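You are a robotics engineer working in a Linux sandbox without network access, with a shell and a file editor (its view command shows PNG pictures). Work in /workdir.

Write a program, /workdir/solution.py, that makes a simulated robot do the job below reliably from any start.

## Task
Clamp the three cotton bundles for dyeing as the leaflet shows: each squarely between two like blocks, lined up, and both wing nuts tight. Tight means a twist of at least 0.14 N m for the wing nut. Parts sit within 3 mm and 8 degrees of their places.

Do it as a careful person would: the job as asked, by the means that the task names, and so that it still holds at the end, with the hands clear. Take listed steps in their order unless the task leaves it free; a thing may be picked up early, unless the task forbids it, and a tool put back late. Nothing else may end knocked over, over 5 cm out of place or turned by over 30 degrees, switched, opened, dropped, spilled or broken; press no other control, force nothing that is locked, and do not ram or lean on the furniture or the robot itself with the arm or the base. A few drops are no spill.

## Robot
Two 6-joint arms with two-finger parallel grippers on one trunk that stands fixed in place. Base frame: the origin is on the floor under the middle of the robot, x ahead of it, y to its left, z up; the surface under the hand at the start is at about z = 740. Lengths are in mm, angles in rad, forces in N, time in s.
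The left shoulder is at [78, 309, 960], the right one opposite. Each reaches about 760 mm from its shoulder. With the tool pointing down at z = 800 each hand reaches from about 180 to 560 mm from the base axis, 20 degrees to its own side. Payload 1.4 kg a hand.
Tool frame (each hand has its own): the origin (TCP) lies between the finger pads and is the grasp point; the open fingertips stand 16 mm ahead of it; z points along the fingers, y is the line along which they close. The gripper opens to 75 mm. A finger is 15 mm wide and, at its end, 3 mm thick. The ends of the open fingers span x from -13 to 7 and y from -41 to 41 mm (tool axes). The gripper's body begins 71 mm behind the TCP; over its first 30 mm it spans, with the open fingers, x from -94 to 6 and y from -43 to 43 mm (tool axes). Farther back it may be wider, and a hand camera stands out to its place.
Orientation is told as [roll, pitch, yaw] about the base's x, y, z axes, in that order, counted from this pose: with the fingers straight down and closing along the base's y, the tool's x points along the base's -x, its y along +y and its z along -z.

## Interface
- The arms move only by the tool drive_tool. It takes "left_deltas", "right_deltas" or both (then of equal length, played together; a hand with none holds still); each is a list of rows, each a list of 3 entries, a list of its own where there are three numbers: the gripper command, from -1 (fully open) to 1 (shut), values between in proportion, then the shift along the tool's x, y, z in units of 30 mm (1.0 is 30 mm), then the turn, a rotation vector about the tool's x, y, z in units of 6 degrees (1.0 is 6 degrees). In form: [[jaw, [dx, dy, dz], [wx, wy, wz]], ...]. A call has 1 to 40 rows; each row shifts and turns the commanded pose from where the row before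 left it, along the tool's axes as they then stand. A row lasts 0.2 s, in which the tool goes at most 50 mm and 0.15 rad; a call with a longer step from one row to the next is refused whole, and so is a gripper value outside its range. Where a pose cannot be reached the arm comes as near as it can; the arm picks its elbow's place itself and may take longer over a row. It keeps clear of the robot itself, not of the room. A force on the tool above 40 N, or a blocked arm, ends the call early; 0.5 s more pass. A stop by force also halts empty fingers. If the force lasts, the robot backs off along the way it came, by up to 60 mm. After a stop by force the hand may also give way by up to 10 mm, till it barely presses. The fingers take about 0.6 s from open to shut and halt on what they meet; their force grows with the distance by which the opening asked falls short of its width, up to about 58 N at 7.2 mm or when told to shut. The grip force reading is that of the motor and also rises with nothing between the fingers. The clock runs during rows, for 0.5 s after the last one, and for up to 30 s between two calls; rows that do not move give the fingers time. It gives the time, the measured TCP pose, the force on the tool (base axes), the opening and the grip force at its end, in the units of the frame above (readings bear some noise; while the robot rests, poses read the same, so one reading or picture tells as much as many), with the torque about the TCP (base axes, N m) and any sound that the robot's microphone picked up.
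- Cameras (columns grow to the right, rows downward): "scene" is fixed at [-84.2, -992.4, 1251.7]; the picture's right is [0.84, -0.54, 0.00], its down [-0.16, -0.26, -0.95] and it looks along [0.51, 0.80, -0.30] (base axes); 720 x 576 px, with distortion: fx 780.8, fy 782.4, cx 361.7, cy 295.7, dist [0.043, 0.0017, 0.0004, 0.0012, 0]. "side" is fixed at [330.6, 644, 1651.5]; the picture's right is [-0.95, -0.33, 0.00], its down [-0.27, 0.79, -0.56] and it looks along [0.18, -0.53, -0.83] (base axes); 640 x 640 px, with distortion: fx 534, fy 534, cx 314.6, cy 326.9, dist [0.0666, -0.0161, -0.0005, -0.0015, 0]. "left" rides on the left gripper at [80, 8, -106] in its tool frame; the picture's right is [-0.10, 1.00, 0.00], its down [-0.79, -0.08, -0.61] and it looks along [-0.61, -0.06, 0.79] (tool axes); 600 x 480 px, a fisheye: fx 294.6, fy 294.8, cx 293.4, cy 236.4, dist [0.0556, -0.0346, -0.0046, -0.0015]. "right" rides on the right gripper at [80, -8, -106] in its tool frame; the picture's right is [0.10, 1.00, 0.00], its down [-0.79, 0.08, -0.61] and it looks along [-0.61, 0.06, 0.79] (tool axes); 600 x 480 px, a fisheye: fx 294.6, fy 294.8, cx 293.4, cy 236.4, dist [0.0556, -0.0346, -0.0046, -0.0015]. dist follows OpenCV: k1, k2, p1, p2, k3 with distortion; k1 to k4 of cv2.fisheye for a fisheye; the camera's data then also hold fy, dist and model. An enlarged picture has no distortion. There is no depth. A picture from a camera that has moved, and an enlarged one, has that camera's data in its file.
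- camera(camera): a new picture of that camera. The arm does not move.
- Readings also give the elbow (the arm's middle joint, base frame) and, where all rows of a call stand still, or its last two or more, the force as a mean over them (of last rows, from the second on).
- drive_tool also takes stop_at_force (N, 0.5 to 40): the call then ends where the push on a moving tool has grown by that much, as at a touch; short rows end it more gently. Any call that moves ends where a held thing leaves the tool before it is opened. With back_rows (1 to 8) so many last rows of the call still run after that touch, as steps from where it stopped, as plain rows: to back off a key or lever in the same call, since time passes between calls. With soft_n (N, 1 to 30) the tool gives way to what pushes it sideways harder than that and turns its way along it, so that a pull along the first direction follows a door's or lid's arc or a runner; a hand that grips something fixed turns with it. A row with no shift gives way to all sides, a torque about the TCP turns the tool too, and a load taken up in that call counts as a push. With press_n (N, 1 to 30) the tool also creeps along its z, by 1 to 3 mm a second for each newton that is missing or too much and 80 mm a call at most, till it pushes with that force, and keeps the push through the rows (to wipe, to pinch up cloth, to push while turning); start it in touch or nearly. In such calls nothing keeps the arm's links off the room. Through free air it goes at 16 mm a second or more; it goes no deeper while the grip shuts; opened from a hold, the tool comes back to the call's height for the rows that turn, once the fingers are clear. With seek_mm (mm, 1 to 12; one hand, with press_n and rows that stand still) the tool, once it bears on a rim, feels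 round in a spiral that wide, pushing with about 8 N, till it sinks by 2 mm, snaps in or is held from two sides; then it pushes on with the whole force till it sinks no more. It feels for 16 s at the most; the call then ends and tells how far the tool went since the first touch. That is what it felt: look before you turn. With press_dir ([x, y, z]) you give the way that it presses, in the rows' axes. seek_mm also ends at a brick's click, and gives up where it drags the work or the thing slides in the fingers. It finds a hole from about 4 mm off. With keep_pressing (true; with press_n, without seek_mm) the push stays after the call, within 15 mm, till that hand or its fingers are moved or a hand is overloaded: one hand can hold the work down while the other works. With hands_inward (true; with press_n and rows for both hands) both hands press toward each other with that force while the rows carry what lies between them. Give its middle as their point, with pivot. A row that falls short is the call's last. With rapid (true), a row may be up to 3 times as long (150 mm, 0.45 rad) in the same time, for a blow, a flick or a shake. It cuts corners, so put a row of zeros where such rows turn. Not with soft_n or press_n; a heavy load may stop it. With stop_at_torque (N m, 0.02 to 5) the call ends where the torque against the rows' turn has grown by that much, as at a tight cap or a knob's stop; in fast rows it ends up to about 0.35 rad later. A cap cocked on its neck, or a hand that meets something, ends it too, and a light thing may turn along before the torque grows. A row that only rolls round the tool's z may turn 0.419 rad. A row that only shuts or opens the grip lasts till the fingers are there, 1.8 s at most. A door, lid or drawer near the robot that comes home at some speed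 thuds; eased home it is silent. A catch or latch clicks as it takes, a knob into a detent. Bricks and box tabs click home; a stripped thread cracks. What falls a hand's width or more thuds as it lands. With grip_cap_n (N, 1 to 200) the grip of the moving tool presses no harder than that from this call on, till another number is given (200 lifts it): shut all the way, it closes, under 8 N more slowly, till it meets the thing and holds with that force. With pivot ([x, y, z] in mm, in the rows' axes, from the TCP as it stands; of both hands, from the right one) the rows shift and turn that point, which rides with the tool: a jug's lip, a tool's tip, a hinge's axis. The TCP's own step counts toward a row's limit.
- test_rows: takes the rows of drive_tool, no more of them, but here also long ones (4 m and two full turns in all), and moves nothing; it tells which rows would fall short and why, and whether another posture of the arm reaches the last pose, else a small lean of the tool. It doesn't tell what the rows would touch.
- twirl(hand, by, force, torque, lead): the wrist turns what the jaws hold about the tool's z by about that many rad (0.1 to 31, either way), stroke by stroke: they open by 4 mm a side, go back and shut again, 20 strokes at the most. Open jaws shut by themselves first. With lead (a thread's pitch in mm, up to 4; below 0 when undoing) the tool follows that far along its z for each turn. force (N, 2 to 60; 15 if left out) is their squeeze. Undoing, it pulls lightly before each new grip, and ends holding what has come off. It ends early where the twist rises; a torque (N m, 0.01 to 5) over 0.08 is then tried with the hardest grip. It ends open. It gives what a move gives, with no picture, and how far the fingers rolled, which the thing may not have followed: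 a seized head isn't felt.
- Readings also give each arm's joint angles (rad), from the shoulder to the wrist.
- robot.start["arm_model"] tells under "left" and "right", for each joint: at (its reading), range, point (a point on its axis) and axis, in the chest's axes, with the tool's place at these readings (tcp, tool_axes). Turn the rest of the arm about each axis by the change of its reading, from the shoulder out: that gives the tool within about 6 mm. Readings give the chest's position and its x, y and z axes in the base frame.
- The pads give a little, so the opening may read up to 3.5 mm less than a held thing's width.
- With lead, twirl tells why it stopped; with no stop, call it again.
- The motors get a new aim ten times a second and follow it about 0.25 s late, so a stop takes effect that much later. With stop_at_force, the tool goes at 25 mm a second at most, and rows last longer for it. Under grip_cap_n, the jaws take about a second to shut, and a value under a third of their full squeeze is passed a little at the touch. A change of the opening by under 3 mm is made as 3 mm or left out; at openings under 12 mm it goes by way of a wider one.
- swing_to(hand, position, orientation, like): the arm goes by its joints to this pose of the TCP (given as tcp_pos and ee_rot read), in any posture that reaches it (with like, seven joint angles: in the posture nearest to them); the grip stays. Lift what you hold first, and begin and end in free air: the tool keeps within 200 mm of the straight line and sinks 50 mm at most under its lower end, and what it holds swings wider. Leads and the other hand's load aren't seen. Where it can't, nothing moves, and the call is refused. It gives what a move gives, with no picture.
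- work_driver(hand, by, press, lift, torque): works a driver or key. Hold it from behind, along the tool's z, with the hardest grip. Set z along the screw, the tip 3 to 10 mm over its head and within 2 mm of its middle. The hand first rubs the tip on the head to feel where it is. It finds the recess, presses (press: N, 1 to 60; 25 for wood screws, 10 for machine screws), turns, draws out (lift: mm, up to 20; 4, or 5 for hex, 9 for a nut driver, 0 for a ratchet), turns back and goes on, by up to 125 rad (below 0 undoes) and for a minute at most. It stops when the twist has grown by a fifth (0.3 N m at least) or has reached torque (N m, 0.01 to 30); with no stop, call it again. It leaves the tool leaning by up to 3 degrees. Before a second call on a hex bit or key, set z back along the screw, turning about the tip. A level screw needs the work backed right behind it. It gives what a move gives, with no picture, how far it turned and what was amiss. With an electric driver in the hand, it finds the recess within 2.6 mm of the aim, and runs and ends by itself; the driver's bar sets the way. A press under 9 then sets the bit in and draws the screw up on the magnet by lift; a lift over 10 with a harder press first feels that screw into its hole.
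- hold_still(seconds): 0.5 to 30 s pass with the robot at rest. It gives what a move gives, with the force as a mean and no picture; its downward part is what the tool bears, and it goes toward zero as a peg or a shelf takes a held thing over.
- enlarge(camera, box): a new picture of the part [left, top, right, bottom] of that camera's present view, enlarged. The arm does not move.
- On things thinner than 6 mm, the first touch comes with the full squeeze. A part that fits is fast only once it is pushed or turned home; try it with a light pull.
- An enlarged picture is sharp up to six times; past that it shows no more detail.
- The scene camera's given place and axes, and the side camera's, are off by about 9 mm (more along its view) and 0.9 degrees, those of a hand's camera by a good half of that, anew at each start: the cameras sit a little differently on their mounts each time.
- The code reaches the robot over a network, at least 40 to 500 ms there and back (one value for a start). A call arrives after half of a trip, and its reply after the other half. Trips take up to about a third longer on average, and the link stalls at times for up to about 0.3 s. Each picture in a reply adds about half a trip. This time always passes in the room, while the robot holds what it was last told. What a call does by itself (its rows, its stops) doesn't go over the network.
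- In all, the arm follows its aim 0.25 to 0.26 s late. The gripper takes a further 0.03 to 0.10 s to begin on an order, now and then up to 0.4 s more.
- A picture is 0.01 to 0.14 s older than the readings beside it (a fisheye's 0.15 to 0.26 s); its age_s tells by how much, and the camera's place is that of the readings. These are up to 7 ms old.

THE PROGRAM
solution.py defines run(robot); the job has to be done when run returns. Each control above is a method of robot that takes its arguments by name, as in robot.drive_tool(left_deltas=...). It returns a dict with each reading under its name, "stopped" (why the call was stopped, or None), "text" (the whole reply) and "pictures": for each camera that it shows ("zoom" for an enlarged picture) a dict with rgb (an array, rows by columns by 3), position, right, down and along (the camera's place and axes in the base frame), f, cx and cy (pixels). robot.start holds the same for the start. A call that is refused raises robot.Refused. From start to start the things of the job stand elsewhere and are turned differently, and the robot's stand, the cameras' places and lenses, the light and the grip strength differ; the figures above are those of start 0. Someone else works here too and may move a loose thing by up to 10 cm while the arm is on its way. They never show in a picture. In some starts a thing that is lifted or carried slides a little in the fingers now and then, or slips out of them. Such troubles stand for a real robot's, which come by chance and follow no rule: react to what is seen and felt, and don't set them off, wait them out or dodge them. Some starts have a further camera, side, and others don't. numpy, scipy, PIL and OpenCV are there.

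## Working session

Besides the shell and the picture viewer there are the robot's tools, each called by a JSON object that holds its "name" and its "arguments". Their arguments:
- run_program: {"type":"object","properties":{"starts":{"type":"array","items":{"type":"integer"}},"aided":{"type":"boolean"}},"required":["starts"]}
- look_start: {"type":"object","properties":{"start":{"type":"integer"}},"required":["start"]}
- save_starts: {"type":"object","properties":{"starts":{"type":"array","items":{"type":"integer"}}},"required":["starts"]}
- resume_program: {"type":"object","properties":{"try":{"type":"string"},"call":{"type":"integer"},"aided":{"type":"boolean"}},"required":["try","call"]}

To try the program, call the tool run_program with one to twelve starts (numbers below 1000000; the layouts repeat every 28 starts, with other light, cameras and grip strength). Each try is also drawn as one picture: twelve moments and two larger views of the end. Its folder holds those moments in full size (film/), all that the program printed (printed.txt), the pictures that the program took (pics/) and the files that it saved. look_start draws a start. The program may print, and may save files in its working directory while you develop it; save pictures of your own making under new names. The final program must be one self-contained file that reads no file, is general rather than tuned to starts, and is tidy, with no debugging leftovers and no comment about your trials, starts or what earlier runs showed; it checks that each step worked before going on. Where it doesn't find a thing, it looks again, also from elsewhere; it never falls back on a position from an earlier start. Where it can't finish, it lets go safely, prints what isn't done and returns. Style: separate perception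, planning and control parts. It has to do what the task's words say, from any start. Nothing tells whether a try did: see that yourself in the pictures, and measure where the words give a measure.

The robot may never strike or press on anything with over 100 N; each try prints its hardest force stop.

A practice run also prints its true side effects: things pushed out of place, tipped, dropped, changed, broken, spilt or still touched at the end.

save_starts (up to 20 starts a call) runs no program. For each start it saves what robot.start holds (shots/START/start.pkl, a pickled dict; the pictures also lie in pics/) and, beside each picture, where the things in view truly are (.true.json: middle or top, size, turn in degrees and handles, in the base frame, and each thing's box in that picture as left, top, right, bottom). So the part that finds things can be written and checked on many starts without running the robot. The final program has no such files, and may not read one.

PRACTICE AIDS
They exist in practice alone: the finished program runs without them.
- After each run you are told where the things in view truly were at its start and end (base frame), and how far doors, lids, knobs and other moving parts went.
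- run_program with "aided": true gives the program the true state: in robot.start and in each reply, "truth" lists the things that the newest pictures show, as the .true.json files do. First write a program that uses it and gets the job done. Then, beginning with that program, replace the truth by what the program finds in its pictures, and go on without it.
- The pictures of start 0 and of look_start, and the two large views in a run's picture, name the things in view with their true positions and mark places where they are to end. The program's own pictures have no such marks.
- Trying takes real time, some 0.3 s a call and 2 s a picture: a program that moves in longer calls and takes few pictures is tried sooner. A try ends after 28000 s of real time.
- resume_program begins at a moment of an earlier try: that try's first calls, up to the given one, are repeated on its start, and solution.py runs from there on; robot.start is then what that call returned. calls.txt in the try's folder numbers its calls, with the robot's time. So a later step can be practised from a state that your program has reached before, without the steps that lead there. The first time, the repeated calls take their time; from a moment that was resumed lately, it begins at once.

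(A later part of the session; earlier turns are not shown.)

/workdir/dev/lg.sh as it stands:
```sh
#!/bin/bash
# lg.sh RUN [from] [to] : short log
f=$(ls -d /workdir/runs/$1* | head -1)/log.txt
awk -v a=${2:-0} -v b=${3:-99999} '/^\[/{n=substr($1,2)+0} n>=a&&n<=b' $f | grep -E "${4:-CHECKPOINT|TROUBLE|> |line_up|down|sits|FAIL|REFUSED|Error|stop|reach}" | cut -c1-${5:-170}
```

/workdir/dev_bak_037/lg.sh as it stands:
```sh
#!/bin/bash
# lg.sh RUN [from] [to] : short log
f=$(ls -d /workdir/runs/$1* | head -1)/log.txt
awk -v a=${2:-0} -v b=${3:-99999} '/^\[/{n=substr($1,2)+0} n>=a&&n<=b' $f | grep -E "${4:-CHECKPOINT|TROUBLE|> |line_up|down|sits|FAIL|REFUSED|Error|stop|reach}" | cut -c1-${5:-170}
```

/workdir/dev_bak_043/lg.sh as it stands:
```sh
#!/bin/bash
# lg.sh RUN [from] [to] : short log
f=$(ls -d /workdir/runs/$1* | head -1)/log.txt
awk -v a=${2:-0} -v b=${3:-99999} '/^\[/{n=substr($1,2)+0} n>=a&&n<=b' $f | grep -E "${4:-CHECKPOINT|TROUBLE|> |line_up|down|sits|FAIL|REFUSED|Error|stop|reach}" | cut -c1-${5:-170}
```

```bash
cd /workdir/dev; cat p7_job.py
```

```text
# ======================================================================================
# The job
# ======================================================================================

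# Poses for looking over the table: azimuth to the arm's own side, radius, height, pitch.
LOOKOUTS = [(-22, 340, 930, 15), (-22, 460, 910, 15), (15, 400, 930, 15), (-45, 400, 900, 15),
            (0, 270, 900, 8), (35, 330, 900, 15), (0, 500, 880, 22)]
TRIES = 10
JUST_SET = spread(1.5, 1.5, 2.5, 2.5)
JOGGED = spread(0.7, 0.1, 0.05, 0.3)
STACKED = spread(1.5, 0.25, 0.3, 2.5)
SEATED = spread(0.35, 0.2, 0.2, 0.2)
DRAGGED = spread(4, 0.1, 0.05, 1.8)
MOST_STROKES = 30
ARM_STIFFNESS = 4.6                      # N to a millimetre of bending that the readings do not show
TIGHT, AMPLY_TIGHT = 0.14, 0.26          # N m


class Unfinished(Exception):
    """The job cannot be brought to its end."""


@dataclass
class Slot:
    """A place on the base, and the part that has been brought there."""
    label: str
    shape: Shape
    place: np.ndarray
    tolerance: float = 2.0               # how far off the part may lie; it widens with each attempt
    part: Part = None
    attempts: int = 0
    tight: bool = False

    @property
    def is_pocket(self):
        return self.place[2, 3] < BOARD_TOP


def leaflet_slots():
    """The places in the order in which the leaflet fills them."""
    def blocks(label, z, tolerance):
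        return [Slot(f'{label} {shape.name} block', shape, shift(*POCKETS[shape.name], z), tolerance) for shape in BLOCKS]

    bundles = [Slot(f'bundle on the {name} block', BUNDLE, shift(x, 0, POCKET_FLOOR + 16), 1.4)
               for name, (x, _) in POCKETS.items()]
    bar = Slot('bar', BAR, shift(z=POCKET_FLOOR + 52))
    nuts = [Slot(f'wing nut by the {name} blocks', NUT, shift(x, 0, BAR_TOP)) for name, x in zip(('round', 'triangle'), STUDS)]
    # The upper blocks are laid most exactly, since the bar may carry them along by the play of its holes.
    return blocks('lower', POCKET_FLOOR, 2.0) + bundles + blocks('upper', POCKET_FLOOR + 36, 0.9) + [bar] + nuts


class Job:
    def __init__(self, robot):
        self.scene = Scene(robot)
        self.base = self.scene.base
        self.planner = Planner(self.scene)
        self.hands = {arm: Hand(robot, self.planner, arm) for arm in self.scene.arms}
        self.slots = leaflet_slots()
        self.taken_from = None

    def hand_for(self, arm):
        """This arm's hand, once the other one is out of its way."""
        for other, hand in self.hands.items():
            if other is not arm and not hand.parked():
                hand.park()
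        return self.hands[arm]

    # ---------------------------------------------------------------- looking

    def look_from(self, arm, azimuth, radius, z, pitch):
        hand = self.hand_for(arm)
        azimuth *= DEG * arm.side
        hand.set_opening(WIDEST_OPENING)
        hand.travel(tool_pose(arm.point(azimuth, radius, z), azimuth, pitch * DEG))
        if not arm.calibrated:
            self.scene.calibrate_camera(arm)
        self.scene.scan(arm)

    def search(self):
        """Look from one place after another until every part is found."""
        for lookout, arm in itertools.product(LOOKOUTS, self.scene.arms):
            if all(part.found for part in self.scene.parts):
                return
            self.look_from(arm, *lookout)

    def survey(self):
        for arm in self.scene.arms:
            self.scene.calibrate_camera(arm)
            self.scene.scan(arm)
        for arm, lookout in itertools.product(self.scene.arms, LOOKOUTS[:3]):
            self.look_from(arm, *lookout)
        self.search()
        for arm in self.scene.arms:
            arm.errors.loosen(0.2 * ARM_ERRORS)
        return True

    def inspect(self, arm, part):
        """Measure a part that the hand stands over."""
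        (part if part.holder is None else self.base).local.loosen(NUDGED)
        seen = part in self.scene.scan(arm)
        if part.found and (part.holder is not None or part.shape is NUT):
            seen = self.scene.measure_closely(arm, part)
        if not seen:
            part.put(None, part.pose, ON_TABLE)
            part.found = False
            raise Trouble(f'the {part.shape.name} is not where it was')

    def check_hold(self, arm, part):
        """Measure how the part sits in the fingers."""
        if not self.scene.measure_closely(arm, part):
            part.local.loosen(2 * part.play())
            if not self.scene.measure(self.scene.wide_view(arm), part):
                raise Trouble(f'the {part.shape.name} is not seen in the hand')

    # ---------------------------------------------------------------- taking and setting down

    def stand_over(self, hand, part, grasp):
        """Bring the tool by sight to above a pose that is given in the part's frame; gives that pose."""
        planned = part.pose
        tool = planned @ grasp
        for _ in range(3):
            hand.travel(shift(z=LOOK_HEIGHT) @ tool)
            self.inspect(hand.arm, part)
            aimed, tool = tool, part.shape.turned_like(part.pose, planned) @ grasp
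            change = twist_between(aimed, tool)
            if length(change[:3]) > 30 or length(change[3:]) > 0.3:
                break
            if length(change[:3]) < 2.5:
                return tool
        raise Trouble(f'the {part.shape.name} has moved')

    def take(self, part, move):
        hand, grip = self.hand_for(move.arm), GRIPS[part.shape.name]
        hand.set_opening(grip.opening)
        tool = self.stand_over(hand, part, move.grasp)
        if self.planner.clearance(gripper_shape(grip.opening), tool, part) < 0.5:
            raise Trouble(f'no room to take the {part.shape.name}')
        hand.drive([tool], speed=SLOW)
        if abs(hand.close(grip.force) - grip.width + 1) > 5:
            raise Trouble(f'the fingers missed the {part.shape.name}')
        if part.holder is None:
            self.taken_from = flat_on_table(part.pose)
        part.put(hand.arm, part.pose, spread(1.5, 0.5, 1.5, 2))
        if part.shape is BAR:
            part.local.reset(squared_in_jaws(part.local.value), 0.6 * part.play())
        hand.rise(LOOK_HEIGHT)

    def let_go(self, hand, part, holder):
        part.put(holder, part.pose, JUST_SET)
        hand.open(GRIPS[part.shape.name].release)
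        hand.rise(LOOK_HEIGHT)

    def set_down(self, part, goal):
        """Set a held part on the table."""
        hand = self.hands[part.holder]
        goal = self.planner.best_turn(hand.arm, part, goal, inverse(part.local.value))[1]
        hand.travel(shift(z=LOOK_HEIGHT) @ goal @ inverse(part.local.value))
        self.scene.scan(hand.arm)
        self.check_hold(hand.arm, part)
        hand.touch_down(goal @ inverse(part.local.value))
        self.let_go(hand, part, None)
        part.put(None, flat_on_table(part.pose), NUDGED)

    def draw_in(self, part, arm, tools):
        """Press on the part's top with the shut fingers, and draw it along."""
        hand, planned = self.hand_for(arm), part.position
        hand.set_opening(GRIPS[part.shape.name].opening)
        self.stand_over(hand, part, inverse(part.pose) @ tools[0])
        tools = [shift(*part.position - planned) @ tool for tool in tools]
        hand.close(20)
        step = apply(hand.drag(tools), SHUT_TIPS).mean(0) - apply(tools[0], SHUT_TIPS).mean(0)
        part.put(None, shift(*step[:2]) @ part.pose, spread(8, 0.3, 0.3, 10))
        hand.rise(LOOK_HEIGHT)
        hand.open(WIDEST_OPENING)
        self.inspect(arm, part)

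    def bring(self, part, receiver, final_goal=None, kept_free=()):
        """Bring a part to where the receiving arm can take it, or a step nearer to that."""
        if move := self.planner.relay(part, receiver, final_goal, kept_free):
            self.take(part, move)
            self.set_down(part, move.goal)
        elif way := self.planner.drag(part, receiver):
            self.draw_in(part, *way)
        else:
            raise Trouble(f'no way to move the {part.shape.name}')

    # ---------------------------------------------------------------- the base

    def slide_base(self, path):
        move = self.planner.stud_grasp(path)
        if move is None:
            raise Trouble('no stud is within reach')
        hand = self.hand_for(move.arm)
        hand.set_opening(40)
        hand.drive([self.stand_over(hand, self.base, move.grasp)], speed=SLOW)
        if not 2 < hand.close(STUD_GRIP.force) < 9:
            raise Trouble('the fingers missed the stud')
        hand.drive([place @ move.grasp for place in path], speed=SLOW)
        self.base.put(None, path[-1], spread(8, 0.3, 0.3, 8))
        hand.open(40)
        hand.rise(LOOK_HEIGHT + 20)
        self.inspect(hand.arm, self.base)

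    def position_base(self, leeway=0):
        """One step toward having the base where an arm reaches all of it; tells whether it is there."""
        if not self.base.found:
            raise Trouble('the base is not found')
        if self.planner.stretch(self.planner.builder(self.base.pose), self.base.pose)[0] <= leeway:
            return True
        path, in_way = self.planner.base_move()
        if in_way:
            self.bring(in_way[0], self.planner.builder(path[-1]), kept_free=[(BASE, place) for place in path])
        elif path:
            self.slide_base(path)
        return path is None

    # ---------------------------------------------------------------- stacking

    def sight(self, arm, part):
        """Measure both the held part and the base."""
        self.base.local.loosen(JOGGED)
        part.local.loosen(0.3 * IN_FINGERS)
        if part.shape is NUT:
            self.scene.measure_clamp(arm)
            return self.scene.measure_stud(arm, part)
        seen = any(other is self.base or other.settled for other in self.scene.scan(arm))
        self.check_hold(arm, part)
        return seen

    def line_up(self, hand, part, place, within, rounds=5):
        """Bring the held part by sight to a place in the base's frame."""
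        for _ in range(rounds):
            hand.travel(self.base.pose @ place @ inverse(part.local.value))
            if not self.sight(hand.arm, part) and within > 2:
                self.base.found = False
                raise Trouble('the base is not where it was')
            miss = twist_between(self.base.pose @ place, part.pose)
            log('  line_up', _fmt(miss))
            if length(miss[:2]) < within and 20 * abs(miss[5]) < within:
                return

    def insert(self, part, slot):
        hand = self.hands[part.holder]
        goal = self.planner.best_turn(hand.arm, part, self.base.pose @ slot.place, inverse(part.local.value))[1]
        place = inverse(self.base.pose) @ goal
        self.line_up(hand, part, shift(z=35) @ place, 6)
        if slot.is_pocket:
            self.line_up(hand, part, shift(z=10) @ place, 0.5)
            hand.drive([self.base.pose @ shift(z=-0.5) @ place @ inverse(part.local.value)], speed=CREEP)
        else:
            self.line_up(hand, part, shift(z=16) @ place, 2)
            self.line_up(hand, part, shift(z=1.5) @ place, 0.6 * slot.tolerance, rounds=8)
        log('  down', _fmt(twist_between(self.base.pose @ place, part.pose)))
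        self.let_go(hand, part, self.base)
        if not slot.is_pocket:
            part.local.reset(level_pose(*part.local.value[:2, 3], place[2, 3], yaw_of(part.local.value)), STACKED)
        self.inspect(hand.arm, part)

    def watch(self, hand, stands, bar):
        """Measure the bar and the base from each stand; gives where its holes are from the studs' tips."""
        self.base.local.loosen(0.5 * JOGGED)
        bar.local.loosen(0.3 * bar.play())
        if isinstance(bar.holder, Arm):
            bar.holder.drift.loosen(0.5 * DRIFT)
        seen = False
        for stand in sorted(stands, key=lambda stand: length((stand - hand.arm.pose)[:3, 3])):
            if length((stand - hand.arm.pose)[:3, 3]) > 15:
                hand.travel(stand)
            seen |= self.scene.measure_ends(hand.arm, bar)
        if not seen:
            raise Trouble('the bar is not seen over the base')
        holes = apply(inverse(self.base.pose) @ bar.pose, [(x, 0, 0) for x in STUDS])
        misses = holes[np.argsort(holes[:, 0])] - [(x, 0, STUD_TOP) for x in STUDS]
        log('  watch', misses[0], misses[1], _err(self, bar)[-45:])
        return misses

    def fit_bar(self, bar, slot):
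        hand = self.hands[bar.holder]
        goal = self.planner.best_turn(hand.arm, bar, self.base.pose @ slot.place, inverse(bar.local.value))[1]
        turned = pose((inverse(self.base.pose) @ goal)[:3, :3])

        def over_studs(first, second):
            """The tool's pose at which the holes are so high over the studs' tips."""
            lean = shift(z=STUD_TOP + (first + second) / 2) @ turn(y=(first - second) / (STUDS[1] - STUDS[0]))
            return self.base.pose @ lean @ turned @ inverse(bar.local.value)

        def engage(end, *heights):
            hand.drive([over_studs(*heights)], speed=CREEP)
            for width in (3.0, 4.5, None):
                if watch()[end, 2] < -2.8:
                    return True
                if width:
                    hand.stir(over_studs(*heights), width)
            return False

        hand.travel(over_studs(22, 28))
        watcher = next(other for other in self.hands.values() if other is not hand)
        watcher.set_opening(WIDEST_OPENING)
        watch = functools.partial(self.watch, watcher, self.planner.watch_poses(watcher.arm, hand.arm, over_studs(8, 8)), bar)
        for _ in range(4):
            watch()
            for _ in range(3):
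                hand.travel(over_studs(4, 10))
                if np.abs((watch() - [(0, 0, 4), (0, 0, 10)]) * (1, 1, 0.5)).max() < 1.0:
                    break
            if engage(0, -5, 3) and engage(1, -7, -5):
                hand.drive([over_studs(-12, -12)], speed=CREEP)
                if watch()[:, 2].max() < -8:
                    break
            hand.rise(30, CREEP)
        else:
            raise Trouble('the bar does not go over the studs')
        hand.drive([over_studs(*[slot.place[2, 3] - STUD_TOP - 0.5] * 2)], speed=CREEP)
        self.let_go(hand, bar, self.base)
        watch()

    def sits(self, part, slot):
        if part.shape is NUT:
            return part.holder is self.base
        miss = twist_between(slot.shape.turned_like(slot.place, part.local.value), part.local.value)
        log('  sits', slot.label, _fmt(miss))
        allowed = min(slot.tolerance + 0.2 * (slot.attempts - 1), 2.4)
        return length(miss[:2]) < allowed and abs(miss[2]) < 2.5 and length(miss[3:5]) < 3.5 * DEG and abs(miss[5]) < 4 * DEG

    def fill(self, slot):
        """One step toward having a part in the slot; tells whether it is there."""
        if not self.position_base(leeway=12 if slot.shape is not NUT else math.inf):
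            return False
        used = [other.part for other in self.slots if other is not slot]
        parts = [part for part in self.scene.standing(*used) if part.shape is slot.shape]
        parts = [part for part in parts if part.holder is self.base] or parts
        if not parts:
            raise Trouble(f'no {slot.shape.name} is found')
        goal = self.base.pose @ slot.place
        moves = [(self.planner.direct(part, goal), part) for part in parts]
        moves = [(move, part) for move, part in moves if move]
        if not moves:
            part = min(parts, key=lambda part: min(arm.polar(part.position)[1] for arm in self.scene.arms))
            self.bring(part, self.planner.builder(self.base.pose), goal)
            return False
        move, part = min(moves, key=lambda option: option[0].cost)
        self.take(part, move)
        self.check_hold(move.arm, part)
        slot.attempts += 1
        {BAR: self.fit_bar, NUT: self.start_nut}.get(part.shape, self.insert)(part, slot)
        if not self.sits(part, slot):
            return False
        slot.part, part.settled = part, part.shape is not NUT
        if slot.is_pocket or part.shape is BAR:
            part.local.reset(slot.shape.turned_like(slot.place, part.local.value), SEATED)
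        return True

    # ---------------------------------------------------------------- the nuts

    def height_on_base(self, part):
        return apply(inverse(self.base.pose), part.position)[2]

    def is_on_stud(self, hand, nut):
        """Whether the pressed nut has sunk over the stud's tip, allowing for the give of the arm."""
        give = max(0.0, hand.reply[hand.arm.name + '_force'][2]) / ARM_STIFFNESS
        self.base.local.loosen(DRAGGED)
        self.sight(hand.arm, nut)
        log('  pressed', _abs(shift(z=-STUD_TOP) @ inverse(self.base.pose) @ nut.pose), 'give %.1f' % give)
        return self.height_on_base(nut) + give < STUD_TOP - 2

    def start_nut(self, nut, slot):
        """Set the held nut on its stud and give it its first half turn."""
        hand, tip = self.hands[nut.holder], shift(slot.place[0, 3], 0, STUD_TOP)
        for _ in range(4):
            room = self.planner.stroke_room(hand.arm, self.base.pose @ tip @ inverse(nut.local.value))
            place = tip @ turn(z=2 * STROKE_END - room)
            self.line_up(hand, nut, shift(z=30) @ place, 6)
            self.line_up(hand, nut, shift(z=12) @ place, 0.6)
            with contextlib.suppress(Trouble):
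                hand.drive([self.base.pose @ shift(z=-2.5) @ place @ inverse(nut.local.value)], speed=CREEP)
            turned = sum(hand.screw(nut.position, angle * DEG, advance)[0] for angle, advance in ((60, 0.5), (50, 3), (70, 1)))
            if self.is_on_stud(hand, nut):
                break
            hand.screw(nut.position, -turned - 15 * DEG, -3)
            hand.rise(25, CREEP)
        else:
            raise Trouble('the nut does not go on the stud')
        on_base = inverse(self.base.pose) @ nut.pose
        self.let_go(hand, nut, self.base)
        nut.local.reset(level_pose(tip[0, 3], 0, on_base[2, 3], yaw_of(on_base)), spread(0.2, 1.5, 0.5, 4))

    def follow_nut(self, arm, nut):
        """Measure a nut on its stud, and the clamp, which may have been dragged or turned."""
        nut.local.loosen(spread(0, 0.2, 0, 6))
        self.base.local.loosen(DRAGGED)
        if not self.scene.measure_stud(arm, nut):
            self.base.local.loosen(4 * DRAGGED)
            if not (self.scene.measure_clamp(arm) and self.scene.measure_stud(arm, nut)):
                raise Trouble('the nut is not seen on its stud')
        log('  nut', _abs(nut.local.value), 'base', _abs(self.base.pose))

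    def grip_nut(self, hand, nut, grasp):
        """Open the fingers, turn them back round the nut, and grip it for a new stroke."""
        arm, grip = hand.arm, GRIPS['nut']
        hand.open(grip.release)
        hand.drive(self.planner.sweep(arm, arm.pose, self.planner.stroke_start(arm, nut.pose, grasp)))
        self.follow_nut(arm, nut)
        hand.drive([NUT.turned_like(nut.pose, arm.pose @ inverse(grasp)) @ grasp], speed=CREEP)
        if abs(hand.close(grip.force) - grip.width + 1) > 3:
            raise Trouble('the fingers missed the wings')

    def turn_nut(self, hand, nut, home, torques):
        """One stroke, in smaller steps the nearer the nut is to tight; tells whether it came tight.

        The loose clamp slips on the table at about 0.25 N m, so a nut that turns the clamp along is tight too.
        A hand that keeps pulling one way rocks the clamp till the stacks creep, so the stroke draws toward home.
        """
        clamp_yaw, step = yaw_of(self.base.pose), math.pi
        hub, aim = apply(inverse(hand.arm.pose), nut.position), nut.position[:2]
        homeward = unit(home - aim) * min(1.2 * length(home - aim), 3.0)
        while (room := self.planner.stroke_room(hand.arm, hand.arm.pose)) > 3 * DEG:
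            bearing = torques[-1] - np.median(torques) > 0.07
            if self.height_on_base(nut) < BAR_TOP + 2 or step < math.pi:
                step = 3 * DEG if bearing else 12 * DEG
            angle, axis = min(step, room), apply(hand.arm.pose, hub)
            aim = aim + homeward * angle / math.pi
            turned, torque = hand.screw(axis, angle, THREAD_PITCH * angle / (2 * math.pi) + 0.25 * bearing, aim - axis[:2])
            if abs(hand.arm.opening - GRIPS['nut'].width) > 4:
                raise Trouble('the wings slipped out of the fingers')
            nut.local.value = nut.local.value @ level_pose(0, 0, -THREAD_PITCH * turned / (2 * math.pi), -turned)
            torques.append(torque)
            held_up = turned < angle - 4 * DEG
            if torque > 0.11 or held_up:
                self.follow_nut(hand.arm, nut)
                twist = torque - np.median(torques)
                log('  twist %.2f' % twist, 'along %.1f' % (wrap(clamp_yaw - yaw_of(self.base.pose)) / DEG))
                if self.height_on_base(nut) < BAR_TOP + 3 and (
                        twist > AMPLY_TIGHT or torque > TIGHT and wrap(clamp_yaw - yaw_of(self.base.pose)) > 2.5 * DEG):
                    return True
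                if held_up and step < math.pi:
                    raise Trouble('the hand is held up')
                step = min(step, 12 * DEG) if held_up else step
        return False

    def tighten(self, slot):
        """Screw the nut down stroke by stroke until it is tight."""
        nut, move = slot.part, self.planner.turning(slot.part)
        if move is None:
            raise Trouble('the nut is out of reach')
        hand, torques = self.hand_for(move.arm), [0.03]
        hand.set_opening(GRIPS['nut'].release)
        hand.travel(shift(z=30) @ self.planner.stroke_start(hand.arm, nut.pose, move.grasp))
        self.follow_nut(hand.arm, nut)
        home = nut.position[:2]
        for _ in range(MOST_STROKES):
            self.grip_nut(hand, nut, move.grasp)
            if self.turn_nut(hand, nut, home, torques):
                hand.open(GRIPS['nut'].release)
                hand.rise(LOOK_HEIGHT)
                slot.tight = True
                return True
        raise Trouble('the nut does not come tight')

    # ---------------------------------------------------------------- the whole

    def empty_hands(self):
        """Put back what the hands hold, and note what they have lost."""
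        for arm, hand in self.hands.items():
            for part in self.scene.parts:
                if part.holder is arm and abs(arm.opening - GRIPS[part.shape.name].width) < 6:
                    self.set_down(part, self.taken_from)
                elif part.holder is arm:
                    part.put(None, flat_on_table(part.pose), ON_TABLE)
                    part.found = False
            if hand.jaw > 0.99:
                hand.open(min(WIDEST_OPENING, arm.opening + 14))

    def recover(self, afresh):
        """Empty the hands, and find what is missing, or else everything afresh."""
        self.empty_hands()
        if afresh:
            self.scene.forget()
        for arm, hand in self.hands.items():
            if arm.pose[2, 3] < TABLE_Z + 130 and not all(part.found for part in self.scene.parts):
                hand.rise(TABLE_Z + 140 - arm.pose[2, 3], FAST)
                self.scene.scan(arm)
        self.search()

    def persist(self, step, *arguments):
        """Repeat a step until it tells that it is done."""
        trouble = None
        for count in range(TRIES):
            try:
                if trouble:
                    self.recover(afresh=count in (4, 7))
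                trouble = None
                if step(*arguments):
                    return
            except Trouble as error:
                trouble = error
        raise Unfinished(trouble or 'a step did not work out')

    def stand_back(self):
        with contextlib.suppress(Trouble):
            self.empty_hands()
        for hand in self.hands.values():
            with contextlib.suppress(Trouble):
                hand.park()

    def run(self):
        try:
            self.persist(self.survey)
            self.persist(self.position_base)
            for slot in self.slots:
                self.persist(self.fill, slot)
            for slot in self.slots[-2:]:
                self.persist(self.tighten, slot)
        except Unfinished as reason:
            print(f'Stopped: {reason}.')
        self.stand_back()
        undone = [f'the {slot.label} is not in place' for slot in self.slots if slot.part is None]
        undone += [f'the {slot.label} is not tight' for slot in self.slots[-2:] if not slot.tight]
        print('Not done: ' + '; '.join(undone) + '.' if undone else 'The three bundles are clamped and both wing nuts are tight.')


def run(robot):
    Job(robot).run()
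```

```bash
cd /workdir/dev; cat p4_scene.py
```

```text
# ======================================================================================
# Perception: looking with the hands' cameras
# ======================================================================================

GOOD_SUPPORT = 0.5
FISHEYE_SIZE = np.array([600, 480])


def flat_on_table(place):
    return level_pose(*place[:2, 3], TABLE_Z, yaw_of(place))


class Scene:
    """All that is known of the arms, the table and the parts, and the ways to learn more."""

    def __init__(self, robot):
        self.robot = robot
        self.estimate = Estimate()
        self.arms = [Arm(name, self.estimate, robot.start) for name in ('left', 'right')]
        kinds = BLOCKS * 2 + [BUNDLE] * 3 + [BAR, BASE] + [NUT] * 2
        self.parts = [Part(shape, self.estimate) for shape in kinds]
        self.base, self.bar = (self.parts[kinds.index(shape)] for shape in (BASE, BAR))
        self.table_outline = np.zeros((0, 2), np.float32)
        self.table_depth = 0.0

    def standing(self, *but):
        """The parts whose places are known and that no hand holds."""
        holders = (None, self.base) if self.base.found else (None,)
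        return [part for part in self.parts if part.found and part.holder in holders and part not in but]

    def room_on_table(self, point):
        """How far a point lies inside the table's edge, and short of the leaflet that stands behind the parts."""
        inside = cv2.pointPolygonTest(self.table_outline, (float(point[0]), float(point[1])), True)
        return min(inside, self.table_depth - point[0])

    # ---------------------------------------------------------------- pictures

    def _view(self, arm, reply):
        view = View(next(iter(reply['pictures'].values())))
        view.arm = arm
        return view

    def wide_view(self, arm):
        return self._view(arm, self.robot.camera(camera=arm.name))

    def close_view(self, arm, points, border):
        """An enlarged picture that holds the points in the room, with so many pixels about them."""
        uv = arm.fisheye.pixels(apply(inverse(arm.pose @ arm.camera_in_tool().value), points))
        half = np.clip(np.ptp(uv, axis=0).max() / 2 + border, 50, 160)
        middle = np.clip((uv.min(0) + uv.max(0)) / 2, half, FISHEYE_SIZE - half)
        box = [int(side) for side in (*(middle - half), *(middle + half))]
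        return self._view(arm, self.robot.enlarge(camera=arm.name, box=box))

    def _stage(self, view, part=None):
        """Give the view its present best pose, and as screens all that may hide the part."""
        tool = inverse(view.arm.camera_in_tool().value)
        view.pose = view.arm.pose @ inverse(tool)
        view.screens = [(finger_shape(round(view.arm.opening)), tool, 1.5), (PALM, tool, 2.0)]
        view.screens += [(gripper_shape(round(arm.opening)), inverse(view.pose) @ arm.pose, 3.0)
                         for arm in self.arms if arm is not view.arm]
        for other in self.parts:
            if part is not None and other.found and other is not part:
                margin = 1.5 if other.position[2] > part.position[2] + 3 else -0.5
                if part is self.base and other.settled and other.local.value[2, 3] < BOARD_TOP:
                    margin = 4.0
                view.screens.append((other.shape, inverse(view.pose) @ other.pose, margin))

    def _in_camera(self, view, part):
        if part.holder is view.arm:
            return view.arm.camera_in_tool().inverse() @ part.local.uncertain()
        return (view.arm.uncertain() @ view.arm.camera_in_tool()).inverse() @ part.uncertain()

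    # ---------------------------------------------------------------- measuring

    def calibrate_camera(self, arm):
        """Learn from the open fingers where the camera sits on the hand."""
        view = self._view(arm, self.robot.enlarge(camera=arm.name, box=[170, 120, 430, 380]))
        expected = arm.camera_in_tool().inverse()
        view.screens = [(PALM, expected.value, 8.0)]
        fit = max((match(view, finger_shape(WIDEST_OPENING), shift(z=depth) @ expected.value, self.estimate.doubt(expected))
                   for depth in (0, -5, 5, -10, 10, -15, 15)), key=lambda fit: fit.support)
        arm.calibrated = fit.support > 0.7
        if arm.calibrated:
            self.estimate.absorb(expected, fit)

    def shown(self, view, part):
        """The share of the part's edges that the view should show."""
        self._stage(view, part)
        return project_edges(view, part.shape, inverse(view.pose) @ part.pose).shown

    def _fit(self, view, part, known=np.zeros((6, 6))):
        self._stage(view, part)
        expected = self._in_camera(view, part)
        doubt = np.linalg.inv(np.linalg.inv(self.estimate.doubt(expected)) + known)
        fit = match(view, part.shape, expected.value, doubt)
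        if (fit.shown < 0.12 and part.shape.radius < 60) or colour_match(view, part.shape, fit.place) < 0.35:
            fit.support = 0.0
        return fit

    def measure(self, view, part):
        """Look for the part about where it is thought to be, and learn from it if it is there."""
        fit = self._fit(view, part)
        if fit.support < GOOD_SUPPORT:
            return False
        if self.estimate.weigh(self._in_camera(view, part), fit)[2] > 4.5:
            moved = self.base if part.settled else part
            moved.local.loosen(2 * moved.play())
            fit = max(self._fit(view, part), fit, key=lambda fit: fit.support)
        self.estimate.absorb(self._in_camera(view, part), fit)
        return True

    def _adopt(self, view, part, place):
        """Give the part the place of a patch, if its shape fits there."""
        before, fits, guesses = part.pose, [], [place]
        laden = any(other.holder is part for other in self.parts)
        if part is self.base:
            guesses.append(place @ turn(z=math.pi))
        if laden:
            guesses = [max(guesses, key=lambda guess: guess[:3, 0] @ before[:3, 0])]
        for guess in guesses:
            part.put(None, guess, ON_TABLE)
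            sight = unit(apply(inverse(guess), view.pose[:3, 3]))
            known = np.diag([0, 0, 0, 0, 0, (3 * DEG) ** -2 if part.shape.radius > 60 else 0.0])
            known[:3, :3] = (np.eye(3) - np.outer(sight, sight)) / 4 ** 2
            fits.append(self._fit(view, part, known))
        fit = max(fits, key=lambda fit: fit.support)
        if fit.support < (0.6 if part.shape in (BASE, NUT) else 0.75) or fit.shown < (0.4 if laden else 0.7):
            part.put(None, before, ON_TABLE)
            return False
        part.put(None, flat_on_table(view.pose @ fit.place), ON_TABLE)
        self.estimate.absorb(self._in_camera(view, part), fit)
        part.found = True
        self.table_depth = max(self.table_depth, apply(part.pose, part.shape.corners)[:, 0].max() + 25)
        return True

    def _taken(self, view, place):
        """Whether a known part stands at this place or hides it."""
        point = place[:3, 3] + (0, 0, 10)
        for other in self.standing() + [part for part in self.parts if isinstance(part.holder, Arm)]:
            back = inverse(other.pose)
            if other.shape.hides(apply(back, view.pose[:3, 3]), apply(back, [point]), 7.0)[0]:
                return True
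        return False

    def _guesses(self, view, part):
        """Places in the room at which the view may show a missing part."""
        self._stage(view)
        yield from list(patches(view, part.shape))[:6]
        if part.shape in (BASE, BAR) and not part.found:
            self._stage(view, part)
            yield from strips(view, part.shape)

    def discover(self, view):
        """Search a wide view for the parts whose places are not known."""
        for shape in BLOCKS + [BUNDLE, BASE, BAR, NUT]:
            missing = [part for part in self.parts if part.shape is shape and not part.found]
            for place in self._guesses(view, missing[0]) if missing else []:
                self._stage(view)
                clear = view.shows(apply(inverse(view.pose), [place[:3, 3]]))[0]
                if not missing or not clear or self._taken(view, place) or length(place[:3, 3] - view.pose[:3, 3]) > 560:
                    continue
                part = min(missing, key=lambda part: length(part.position - place[:3, 3]))
                source = self.close_view(view.arm, [place[:3, 3] + (0, 0, 10)], 50) if shape is NUT else view
                if self._adopt(source, part, place):
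                    missing.remove(part)

    def _note_table(self, view):
        self._stage(view)
        mask = cv2.erode((view.share('table') > 0.7).astype(np.uint8), np.ones((7, 7)))
        _, labels, stats, _ = cv2.connectedComponentsWithStats(mask)
        large = np.isin(labels, np.flatnonzero(stats[1:, cv2.CC_STAT_AREA] > 3000) + 1)
        ground = view.on_level(np.argwhere(large)[::7, ::-1], TABLE_Z)
        ground = ground[np.linalg.norm(ground - view.pose[:3, 3], axis=1) < 410, :2].astype(np.float32)
        if len(ground):
            self.table_outline = cv2.convexHull(np.vstack([self.table_outline, ground]))[:, 0]

    def measure_closely(self, arm, part):
        """Measure the part, and the settled ones under it, in one enlarged picture."""
        under = [other for other in self.standing(part) if other.settled and length((other.position - part.position)[:2]) < 20]
        view = self.close_view(arm, np.vstack([apply(each.pose, each.shape.corners) for each in [part] + under]), 14)
        for other in under:
            if self.shown(view, other) > 0.2:
                self.measure(view, other)
        return self.measure(view, part)

    def measure_ends(self, arm, bar):
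        """Measure the base and the bar over it, in an enlarged picture of each end; tells whether the bar was seen."""
        box = np.array([(x, y, z) for x in (-30, 30) for y, z in ((-36, 0), (36, 0), (0, 130))])
        eye, seen = apply(arm.pose, arm.lens[:3, 3]), False
        for x in sorted(STUDS, key=lambda x: length(apply(self.base.pose, (x, 0, 0)) - eye)):
            view = self.close_view(arm, apply(self.base.pose, box + (x, 0, 0)), 6)
            view.depth_error = 0.02
            self.measure(view, self.base)
            seen |= self.measure(view, bar)
        return seen

    def measure_clamp(self, arm):
        """Measure the base and the bar on it in a wide view."""
        view = self.wide_view(arm)
        return any([self.measure(view, part) for part in (self.bar, self.base)])

    def measure_stud(self, arm, nut):
        """Measure a nut, and the bar and the stud under it, in one enlarged picture."""
        x = math.copysign(STUDS[1], apply(inverse(self.base.pose), nut.position)[0])
        about = apply(self.base.pose, [(x + a, b, BAR_TOP) for a in (-22, 22) for b in (-22, 22)])
        view = self.close_view(arm, np.vstack([about, apply(nut.pose, NUT.corners)]), 4)
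        bar_seen, _, nut_seen = (self.measure(view, part) for part in (self.bar, self.base, nut))
        return bar_seen and nut_seen

    def _soundest_first(self, view, parts):
        """The parts in the order in which to measure them.

        While the camera's pose is in doubt, a part that has been moved, or whose twin is taken for it,
        would mislead the estimate; so those go first that lie off their places as most others do.
        """
        if all(np.trace(self.estimate.doubt(self._in_camera(view, part))[:3, :3]) > 7 ** 2 for part in parts):
            fits = {part: self._fit(view, part) for part in parts}
            offsets = {part: unit(fit.place[:3, 3]) - unit(self._in_camera(view, part).value[:3, 3])
                       for part, fit in fits.items() if fit.support > GOOD_SUPPORT}
            common = np.median([np.zeros(3), *offsets.values()], axis=0)
            return sorted(parts, key=lambda part: length(offsets.get(part, 1.0) - common))
        return sorted(parts, key=lambda part: length(part.position - view.arm.pose[:3, 3]) - part.shape.radius)

    def scan(self, arm):
        """Take a wide view: follow up the standing parts, note which are gone, find missing ones.

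        Gives the parts that were seen.
        """
        def distance(part):
            return length(part.position - view.pose[:3, 3])

        view = self.wide_view(arm)
        shown = {part: self.shown(view, part) for part in self.standing() if part.holder is None or part.settled}
        in_view = [part for part in shown if shown[part] > (0.12 if part is self.base else 0.3)
                   and distance(part) < (260 if part.shape is NUT else 480)]
        seen = []
        for part in self._soundest_first(view, in_view):
            if self.measure(view, part):
                seen.append(part)
            elif shown[part] > 0.75 and distance(part) < 380 and part.shape is not NUT and not part.settled:
                part.found = False
        unknown = [part for part in self.parts if not part.found]
        self.discover(view)
        seen += [part for part in unknown if part.found]
        if len(seen) > 1:
            self._note_table(view)
        return seen

    def forget(self):
        """Doubt what has been learnt of the arms, and where things stand on the table."""
        for arm in self.arms:
            arm.errors.loosen(0.5 * ARM_ERRORS)
        for part in self.standing():
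            if part.holder is None and not any(other.holder is part for other in self.parts):
                part.put(None, part.pose, ON_TABLE)
                part.found = False
        self.base.local.loosen(5 * NUDGED)
```

```bash
cd /workdir/dev; ./lg.sh 046_start39 0 99999 'CHECKPOINT|TROUBLE|> ' | tail -70; cat tail.py
```

```text
[129 273s] > bring bundle6  
[129 273s] > take bundle6 right
[135 298s] > set_down bundle6 
[142 313s] CHECKPOINT fill bundle on the square block
[142 313s] > take bundle6 left
[149 336s] > insert bundle6 bundle on the square block
[165 360s] CHECKPOINT fill bundle on the triangle block
[165 360s] > take bundle8 right
[172 381s] > insert bundle8 bundle on the triangle block
[188 408s] CHECKPOINT fill upper round block
[188 408s] > take round0 left
[191 422s] TROUBLE in take the round has moved
[191 422s] TROUBLE in fill the round has moved
[191 422s] > recover
[191 422s] CHECKPOINT fill upper round block
[191 422s] > take round0 left
[197 438s] > insert round0 upper round block
[210 457s] CHECKPOINT fill upper round block
[210 457s] > take round0 left
[217 474s] > insert round0 upper round block
[233 496s] CHECKPOINT fill upper square block
[233 496s] > take square1 left
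[235 505s] TROUBLE in take the square is not where it was
[235 505s] TROUBLE in fill the square is not where it was
[235 505s] > recover
[261 590s] CHECKPOINT fill upper square block
[261 590s] > take square1 left
[263 598s] TROUBLE in take the square is not where it was
[263 598s] TROUBLE in fill the square is not where it was
[263 598s] > recover
[289 683s] CHECKPOINT fill upper square block
[289 683s] > take square1 left
[291 691s] TROUBLE in take the square is not where it was
[291 691s] TROUBLE in fill the square is not where it was
[291 691s] > recover
[317 776s] CHECKPOINT fill upper square block
[317 776s] > take square1 left
[319 784s] TROUBLE in take the square is not where it was
[319 784s] TROUBLE in fill the square is not where it was
[319 784s] > recover
[350 884s] CHECKPOINT fill upper square block
[350 884s] > take square1 left
[352 893s] TROUBLE in take the square is not where it was
[352 893s] TROUBLE in fill the square is not where it was
[352 893s] > recover
[378 978s] CHECKPOINT fill upper square block
[378 978s] > take square1 left
[380 986s] TROUBLE in take the square is not where it was
[380 986s] TROUBLE in fill the square is not where it was
[380 986s] > recover
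[406 1070s] CHECKPOINT fill upper square block
[406 1070s] > take square1 left
[408 1078s] TROUBLE in take the square is not where it was
[408 1078s] TROUBLE in fill the square is not where it was
[408 1078s] > recover
[438 1176s] CHECKPOINT fill upper square block
[438 1176s] > take square1 left
[440 1184s] TROUBLE in take the square is not where it was
[440 1184s] TROUBLE in fill the square is not where it was
[440 1184s] > recover
[466 1268s] CHECKPOINT fill upper square block
[466 1268s] > take square1 left
[468 1276s] TROUBLE in take the square is not where it was
[468 1276s] TROUBLE in fill the square is not where it was
[468 1276s] > recover
[494 1360s] CHECKPOINT fill upper square block
[494 1360s] > take square1 left
[496 1368s] TROUBLE in take the square is not where it was
[496 1368s] TROUBLE in fill the square is not where it was
[498 1377s] CHECKPOINT end


# ---------------------------------------------------------------- development only
import pickle as _pickle, time as _time, traceback as _tb
np.set_printoptions(precision=1, suppress=True, linewidth=200)
_LOG = open('log.txt', 'w'); _FITS = []; _TRUTHS = []; _ST = dict(call=0, truth=None, t=0)
def log(*a): print('[%d %.0fs]' % (_ST['call'], _ST['t']), *a, file=_LOG, flush=True)
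def _fmt(t): return '(%.1f %.1f %.1f|%.1f %.1f %.1f)' % (*t[:3], *(t[3:] / DEG))
def _abs(p): return '(%.1f %.1f %.1f yaw %.1f tilt %.1f)' % (*p[:3, 3], yaw_of(p) / DEG, tilt_of(p) / DEG)
class _Proxy:
    def __init__(s, robot): s._r = robot; s.start = robot.start; s.Refused = robot.Refused
    def __getattr__(s, name):
        def call(**k):
            _ST['call'] += 1
            try: r = getattr(s._r, name)(**k)
            except Exception as e: log('REFUSED', name, e); raise
            if r.get('truth'): _ST['truth'] = r['truth']
            if 'time' in r: _ST['t'] = r['time']
            if name not in ('camera', 'enlarge'):
                h = 'left' if 'left_deltas' in k or k.get('hand') == 'left' else 'right'
                o = {a: b for a, b in k.items() if 'deltas' not in a}
                log(name, h, len(k.get(h + '_deltas', [])), o or '', r.get(h + '_tcp_pos'), 'F', r.get(h + '_mean force') or r.get(h + '_force'), 'T', r.get(h + '_wrist_torque'), 'w', r.get(h + '_grip_width'), r.get(h + '_gripper_force'), r['stopped'] or '',
                    *[l for l in r['text'].split('\n') if (':' not in l[:26] and 'joints allow' not in l) or 'sound' in l.lower() or 'heard' in l.lower()][:3])
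            return r
        return call
def _true(part):
    T = _ST['truth']
    if not T: return None
    if isinstance(T, dict): T = T['things']
    c = [t for t in T if part.shape.name in t['name'].split()]
    if not c: return None
    t = min(c, key=lambda t: length(np.array(t['centre']) - part.position - (0, 0, part.shape.height / 2)))
    z = t['foot_top_z'][0] if not t.get('tilt') or part.shape is BASE else t['centre'][2] - part.shape.height / 2
    return level_pose(*(np.array(t['centre']) - 6.25 * ('triangle' in t['name']) * heading((t['yaw'] + 90) * DEG))[:2], z, t['yaw'] * DEG), t.get('tilt', 0)
def _err(job, part):
    t = _true(part)
    if t is None: return ''
    d = part.position - t[0][:3, 3]; out = 'err %s %.1f' % (d, wrap(yaw_of(part.pose) - yaw_of(t[0]), part.shape.symmetry) / DEG)
    b = _true(job.base)
    if b is not None and part is not job.base and part.holder is not None:
        a = inverse(job.base.pose) @ part.pose; c = inverse(b[0]) @ t[0]
        out = 'onbase est %s true %s %s' % (_abs(a), _abs(c), t[1])
    return out
_match = match
def match(view, shape, expected, doubt):
    fit = _match(view, shape, expected, doubt)
    nm = lambda s: s.name if s.name != 'finger' else round(np.abs(s.corners[:, 1]).min() * 2)
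    _FITS.append(dict(call=getattr(view, 'call', 0), shape=nm(shape), expected=expected, doubt=doubt, screens=[(nm(s), p, m) for s, p, m in view.screens], place=fit.place, support=fit.support, shown=fit.shown))
    return fit
def _wrap(cls, name, after):
    f = getattr(cls, name)
    def g(self, *a, **k):
        r = f(self, *a, **k); after(self, r, *a); return r
    setattr(cls, name, g)
_wrap(Scene, '_view', lambda s, v, *a: setattr(v, 'call', _ST['call']))
def _m(tag):
    def after(s, ok, view, part, *a):
        f = _FITS[-1]
        log(' ', tag, '#%d' % (len(_FITS) - 1), part.shape.name, s.parts.index(part), 'OK' if ok else 'FAIL', 'sup %.2f shown %.2f d %.0f' % (f['support'], f['shown'], length(f['place'][:3, 3])), _fmt(twist_between(f['expected'], f['place'])), _err(s, part) if ok else '')
    return after
_wrap(Scene, 'measure', _m('measure')); _wrap(Scene, '_adopt', _m('adopt'))
_wrap(Scene, 'calibrate_camera', lambda s, ok, arm: log('calibrate', arm.calibrated, '%.2f' % max(f['support'] for f in _FITS[-7:]), _fmt(twist_between(np.eye(4), arm.mount.value))))
def _state(job):
    s = job.scene; H = [None, s.base] + s.arms
    return dict(cov=s.estimate.covariance.copy(), values=[u.value for u in s.estimate.unknowns], parts=[(H.index(p.holder), p.found) for p in s.parts], table=s.table_outline, depth=s.table_depth,
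                arms=[(a.read, a.lens, a.opening, job.hands[a].jaw) for a in s.arms], slots=[s.parts.index(x.part) if x.part else None for x in getattr(job, 'slots', [])],
                lenses={a.name: {k: v for k, v in job.scene.robot.start['pictures'][a.name].items() if k != 'rgb'} for a in s.arms}, call=_ST['call'])
def _restore(job, st):
    s = job.scene; H = [None, s.base] + s.arms
    s.estimate.covariance[:] = st['cov']; s.table_outline = st['table']; s.table_depth = st.get('depth', 660)
    for u, v in zip(s.estimate.unknowns, st['values']): u.value = v
    for p, (h, f) in zip(s.parts, st['parts']): p.holder, p.found = H[h], f
    for a, (r, l, o, j) in zip(s.arms, st['arms']): a.read, a.lens, a.opening, job.hands[a].jaw = r, l, o, j
    for x, i in zip(getattr(job, 'slots', []), st['slots']):
        x.part = None if i is None else s.parts[i]
        if x.part:
            x.part.settled = x.shape is not NUT
            if x.is_pocket: x.part.local.reset(x.shape.turned_like(x.place, x.part.local.value), SEATED)
def checkpoint(job, tag):
    _pickle.dump(_state(job), open('state_%04d.pkl' % _ST['call'], 'wb')); log('CHECKPOINT', tag)
def report(job):
    for a in job.scene.arms: log(a.name, 'errors', a.errors.value[:12] / DEG, a.errors.value[12:])
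    for i, p in enumerate(job.scene.parts): log(i, p.shape.name, _abs(p.pose) if p.found else 'MISSING')
def _trace(name):
    if not hasattr(Job, name): return
    f = getattr(Job, name)
    def g(self, *a, **k):
        d = lambda x: '%s%d' % (x.shape.name, self.scene.parts.index(x)) if isinstance(x, Part) else getattr(x, 'label', None) or (x.arm.name if hasattr(x, 'arm') else '')
        if name in ('fit_bar', 'start_nut', 'tighten'): verdict(self, self.scene.robot, False)
        if name in CHECKPOINTS: checkpoint(self, name + ' ' + ' '.join(map(d, a)))
        else: log('>', name, *map(d, a))
        try: return f(self, *a, **k)
        except Trouble as e: log('TROUBLE in', name, e); raise
    setattr(Job, name, g)
CHECKPOINTS = ['fill', 'slide_base', 'tighten', 'draw_in']
for _n in CHECKPOINTS + ['survey', 'take', 'set_down', 'recover', 'bring', 'insert', 'start_nut', 'fit_bar']: _trace(_n)
def verdict(job, px, show=True):
    """True errors of the parts on the base, from the practice aid."""
    if not _ST['truth']: return
    T = px.camera(camera='scene').get('truth'); T = T['things'] if isinstance(T, dict) else T
    b = [t for t in T if 'base' in t['name'].split()][0]; B = level_pose(*b['centre'][:2], TABLE_Z, b['yaw'] * DEG)
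    e = job.base.pose; dy = wrap(yaw_of(e) - yaw_of(B), math.pi)
    def centroid(t):
        c = np.array(t['centre'], float)
        return c - 6.25 * heading((t['yaw'] + 90) * DEG) if 'triangle' in t['name'] else c
    B = level_pose(*b['centre'][:2], TABLE_Z, yaw_of(e) - dy); out = []
    for s in job.slots:
        c = [(t, apply(inverse(B), centroid(t)) - s.place[:3, 3] - (0, 0, s.shape.height / 2)) for t in T if s.shape.name in t['name'].split()]
        if not c or s.part is None: continue
        t, d = min(c, key=lambda o: length(o[1]))
        out.append('%s(%.0f %.0f|%.0f)' % (s.shape.name[:2], d[0], d[1], wrap(t['yaw'] * DEG - yaw_of(B), s.shape.symmetry) / DEG if s.shape is not NUT else t['centre'][2]))
        if show: log('true', s.label, d, 'est', _fmt(twist_between(s.shape.turned_like(s.place, s.part.local.value), s.part.local.value)))
    log('VERDICT', *out); _TRUTHS.append((_ST['call'], T)); _pickle.dump(_TRUTHS, open('truths.pkl', 'wb'))
    if show: print(*out)
RESUME = None; MAIN = None
def run(robot):
    px = _Proxy(robot); t0 = _time.process_time()
    if RESUME:
        st = _pickle.loads(__import__('base64').b64decode(RESUME)); _ST['call'] = st['call']
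        px.start = dict(robot.start, pictures={k: dict(v, rgb=np.zeros((480, 600, 3))) for k, v in st['lenses'].items()})
    job = Job(px)
    if RESUME: _restore(job, st)
    try: MAIN(job) if MAIN else job.run()
    except Exception: log(_tb.format_exc()); print(_tb.format_exc().strip().split("\n")[-1])
    report(job); checkpoint(job, 'end')
    try: verdict(job, px)
    except Exception: log(_tb.format_exc())
    _pickle.dump(_FITS, open('fits.pkl', 'wb'))
    print('calls', _ST['call'], 'sim', _ST['t'], 'cpu %.0f' % (_time.process_time() - t0), 'missing', [p.shape.name for p in job.scene.parts if not p.found])
```

```bash
cd /workdir/dev; ./lg.sh 046_start39 233 265 '.' 200 | grep -E "square|travel|drive|swing|CHECK|TROUBLE" | head -70; echo; ./lg.sh 046_start39 0 233 'square 1 ' 200 | tail -20
```

```text
[233 496s] CHECKPOINT fill upper square block
[233 496s] > take square1 left
[234 505s] drive_tool left 27  [319.7, 491.2, 811.5] F [-0.21, -0.16, 0.56] T [-0.01, 0.0, 0.01] w 55.6 0.1 
[235 505s]   measure #366 square 1 FAIL sup 0.92 shown 1.00 d 187 (0.3 1.3 0.2|0.2 -0.0 -0.4) 
[235 505s] TROUBLE in take the square is not where it was
[235 505s] TROUBLE in fill the square is not where it was
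[236 508s] drive_tool left 4  [318.9, 491.2, 877.9] F [0.1, 0.02, -0.23] T [-0.02, 0.03, 0.03] w 55.6 0.1 
[238 516s] drive_tool left 30  [378.2, 169.8, 935.2] F [0.38, 0.22, 0.77] T [0.04, 0.0, 0.01] w 74.6 0.0 
[240 521s] drive_tool left 17  [318.8, 421.8, 938.1] F [0.29, 0.22, -0.12] T [0.04, -0.02, 0.03] w 74.6 0.1 
[241 526s] drive_tool right 17  [377.7, -171.9, 926.4] F [0.09, -0.02, 0.69] T [0.0, 0.0, 0.02] w 74.6 0.0 
[243 531s] drive_tool right 17  [317.1, -415.8, 936.3] F [0.43, 0.19, 1.08] T [-0.02, 0.0, 0.0] w 74.6 0.1 
[244 536s] drive_tool left 20  [488.8, 124.4, 910.0] F [0.78, -0.15, -0.22] T [0.02, 0.0, 0.04] w 74.6 0.1 
[246 542s] drive_tool left 20  [318.6, 424.0, 941.3] F [0.78, 0.59, 0.28] T [0.01, -0.03, -0.02] w 74.6 0.2 
[247 547s] drive_tool right 20  [489.5, -127.4, 910.9] F [-0.32, 0.35, 0.08] T [0.01, 0.02, -0.01] w 74.6 0.1 
[249 553s] drive_tool right 20  [314.5, -415.5, 934.7] F [0.66, 0.02, 0.73] T [0.01, 0.02, 0.01] w 74.6 0.0 
[250 557s] drive_tool left 13  [450.5, 407.8, 932.7] F [-0.06, -0.01, 0.58] T [-0.04, 0.02, -0.01] w 74.6 0.0 
[252 562s] drive_tool right 13  [449.5, -401.8, 926.9] F [-0.61, 0.22, 0.73] T [-0.01, 0.03, -0.03] w 74.6 0.0 
[254 568s] drive_tool left 22  [341.6, 11.2, 902.0] F [0.71, -0.38, 0.76] T [0.01, 0.0, 0.0] w 74.6 0.0 
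[256 575s] drive_tool left 24  [318.6, 424.3, 941.6] F [-0.37, -0.11, 0.15] T [0.0, 0.02, 0.0] w 74.6 0.2 
[257 580s] drive_tool right 22  [345.9, -18.8, 895.5] F [-0.32, 0.09, 0.72] T [0.01, 0.01, -0.01] w 74.6 0.1 
[259 587s] drive_tool right 22  [313.5, -416.2, 937.5] F [0.58, -0.17, 0.62] T [-0.01, -0.02, 0.03] w 74.6 0.0 
[260 590s] drive_tool left 13  [334.1, 299.3, 899.6] F [-0.27, 0.4, 0.76] T [-0.01, 0.0, 0.02] w 74.6 0.0 
[261 590s]   adopt #406 square 1 OK sup 0.91 shown 1.00 d 318 (1.4 -1.0 0.6|-0.7 -0.4 -1.2) err [-2.9 -0.1  0. ] -1.1
[261 590s] CHECKPOINT fill upper square block
[261 590s] > take square1 left
[262 598s] drive_tool left 24  [318.6, 492.5, 807.5] F [-0.29, 0.2, 0.69] T [0.01, 0.02, -0.01] w 55.6 0.2 
[263 598s]   measure #407 square 1 FAIL sup 0.92 shown 1.00 d 183 (0.6 0.0 0.1|0.0 -0.2 0.5) 
[263 598s] TROUBLE in take the square is not where it was
[263 598s] TROUBLE in fill the square is not where it was
[264 601s] drive_tool left 5  [319.2, 491.5, 879.4] F [-0.01, 0.27, -0.78] T [0.02, -0.06, -0.02] w 55.6 0.1 

[2 0s]   adopt #9 square 1 OK sup 0.95 shown 1.00 d 376 (1.7 -0.3 -1.2|-3.0 -2.8 -1.4) err [-17.3   7.1   0. ] -0.6
[21 62s]   measure #58 square 1 OK sup 0.82 shown 1.00 d 412 (-0.5 0.3 1.8|0.8 -0.5 1.1) err [-0.4 -1.5  0.1] 0.0
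[66 156s]   measure #101 square 1 OK sup 0.89 shown 0.55 d 187 (-0.3 -0.2 0.7|-0.4 0.0 -0.3) err [-4.  -1.2  0.1] -0.2
[92 201s]   measure #143 square 1 OK sup 0.96 shown 0.62 d 166 (-0.2 0.4 0.7|0.2 0.1 -0.2) err [-4.5 -1.1  0.1] -0.2
[191 422s]   measure #286 square 1 OK sup 0.91 shown 1.00 d 219 (0.2 -0.1 0.2|0.0 -0.8 -0.0) err [-3.3 -0.8  0.1] -0.3
[193 429s]   measure #292 square 1 OK sup 0.90 shown 0.65 d 358 (0.5 0.0 -1.4|-0.1 -0.1 -0.2) err [-3.4 -0.9  0.1] -0.3
```

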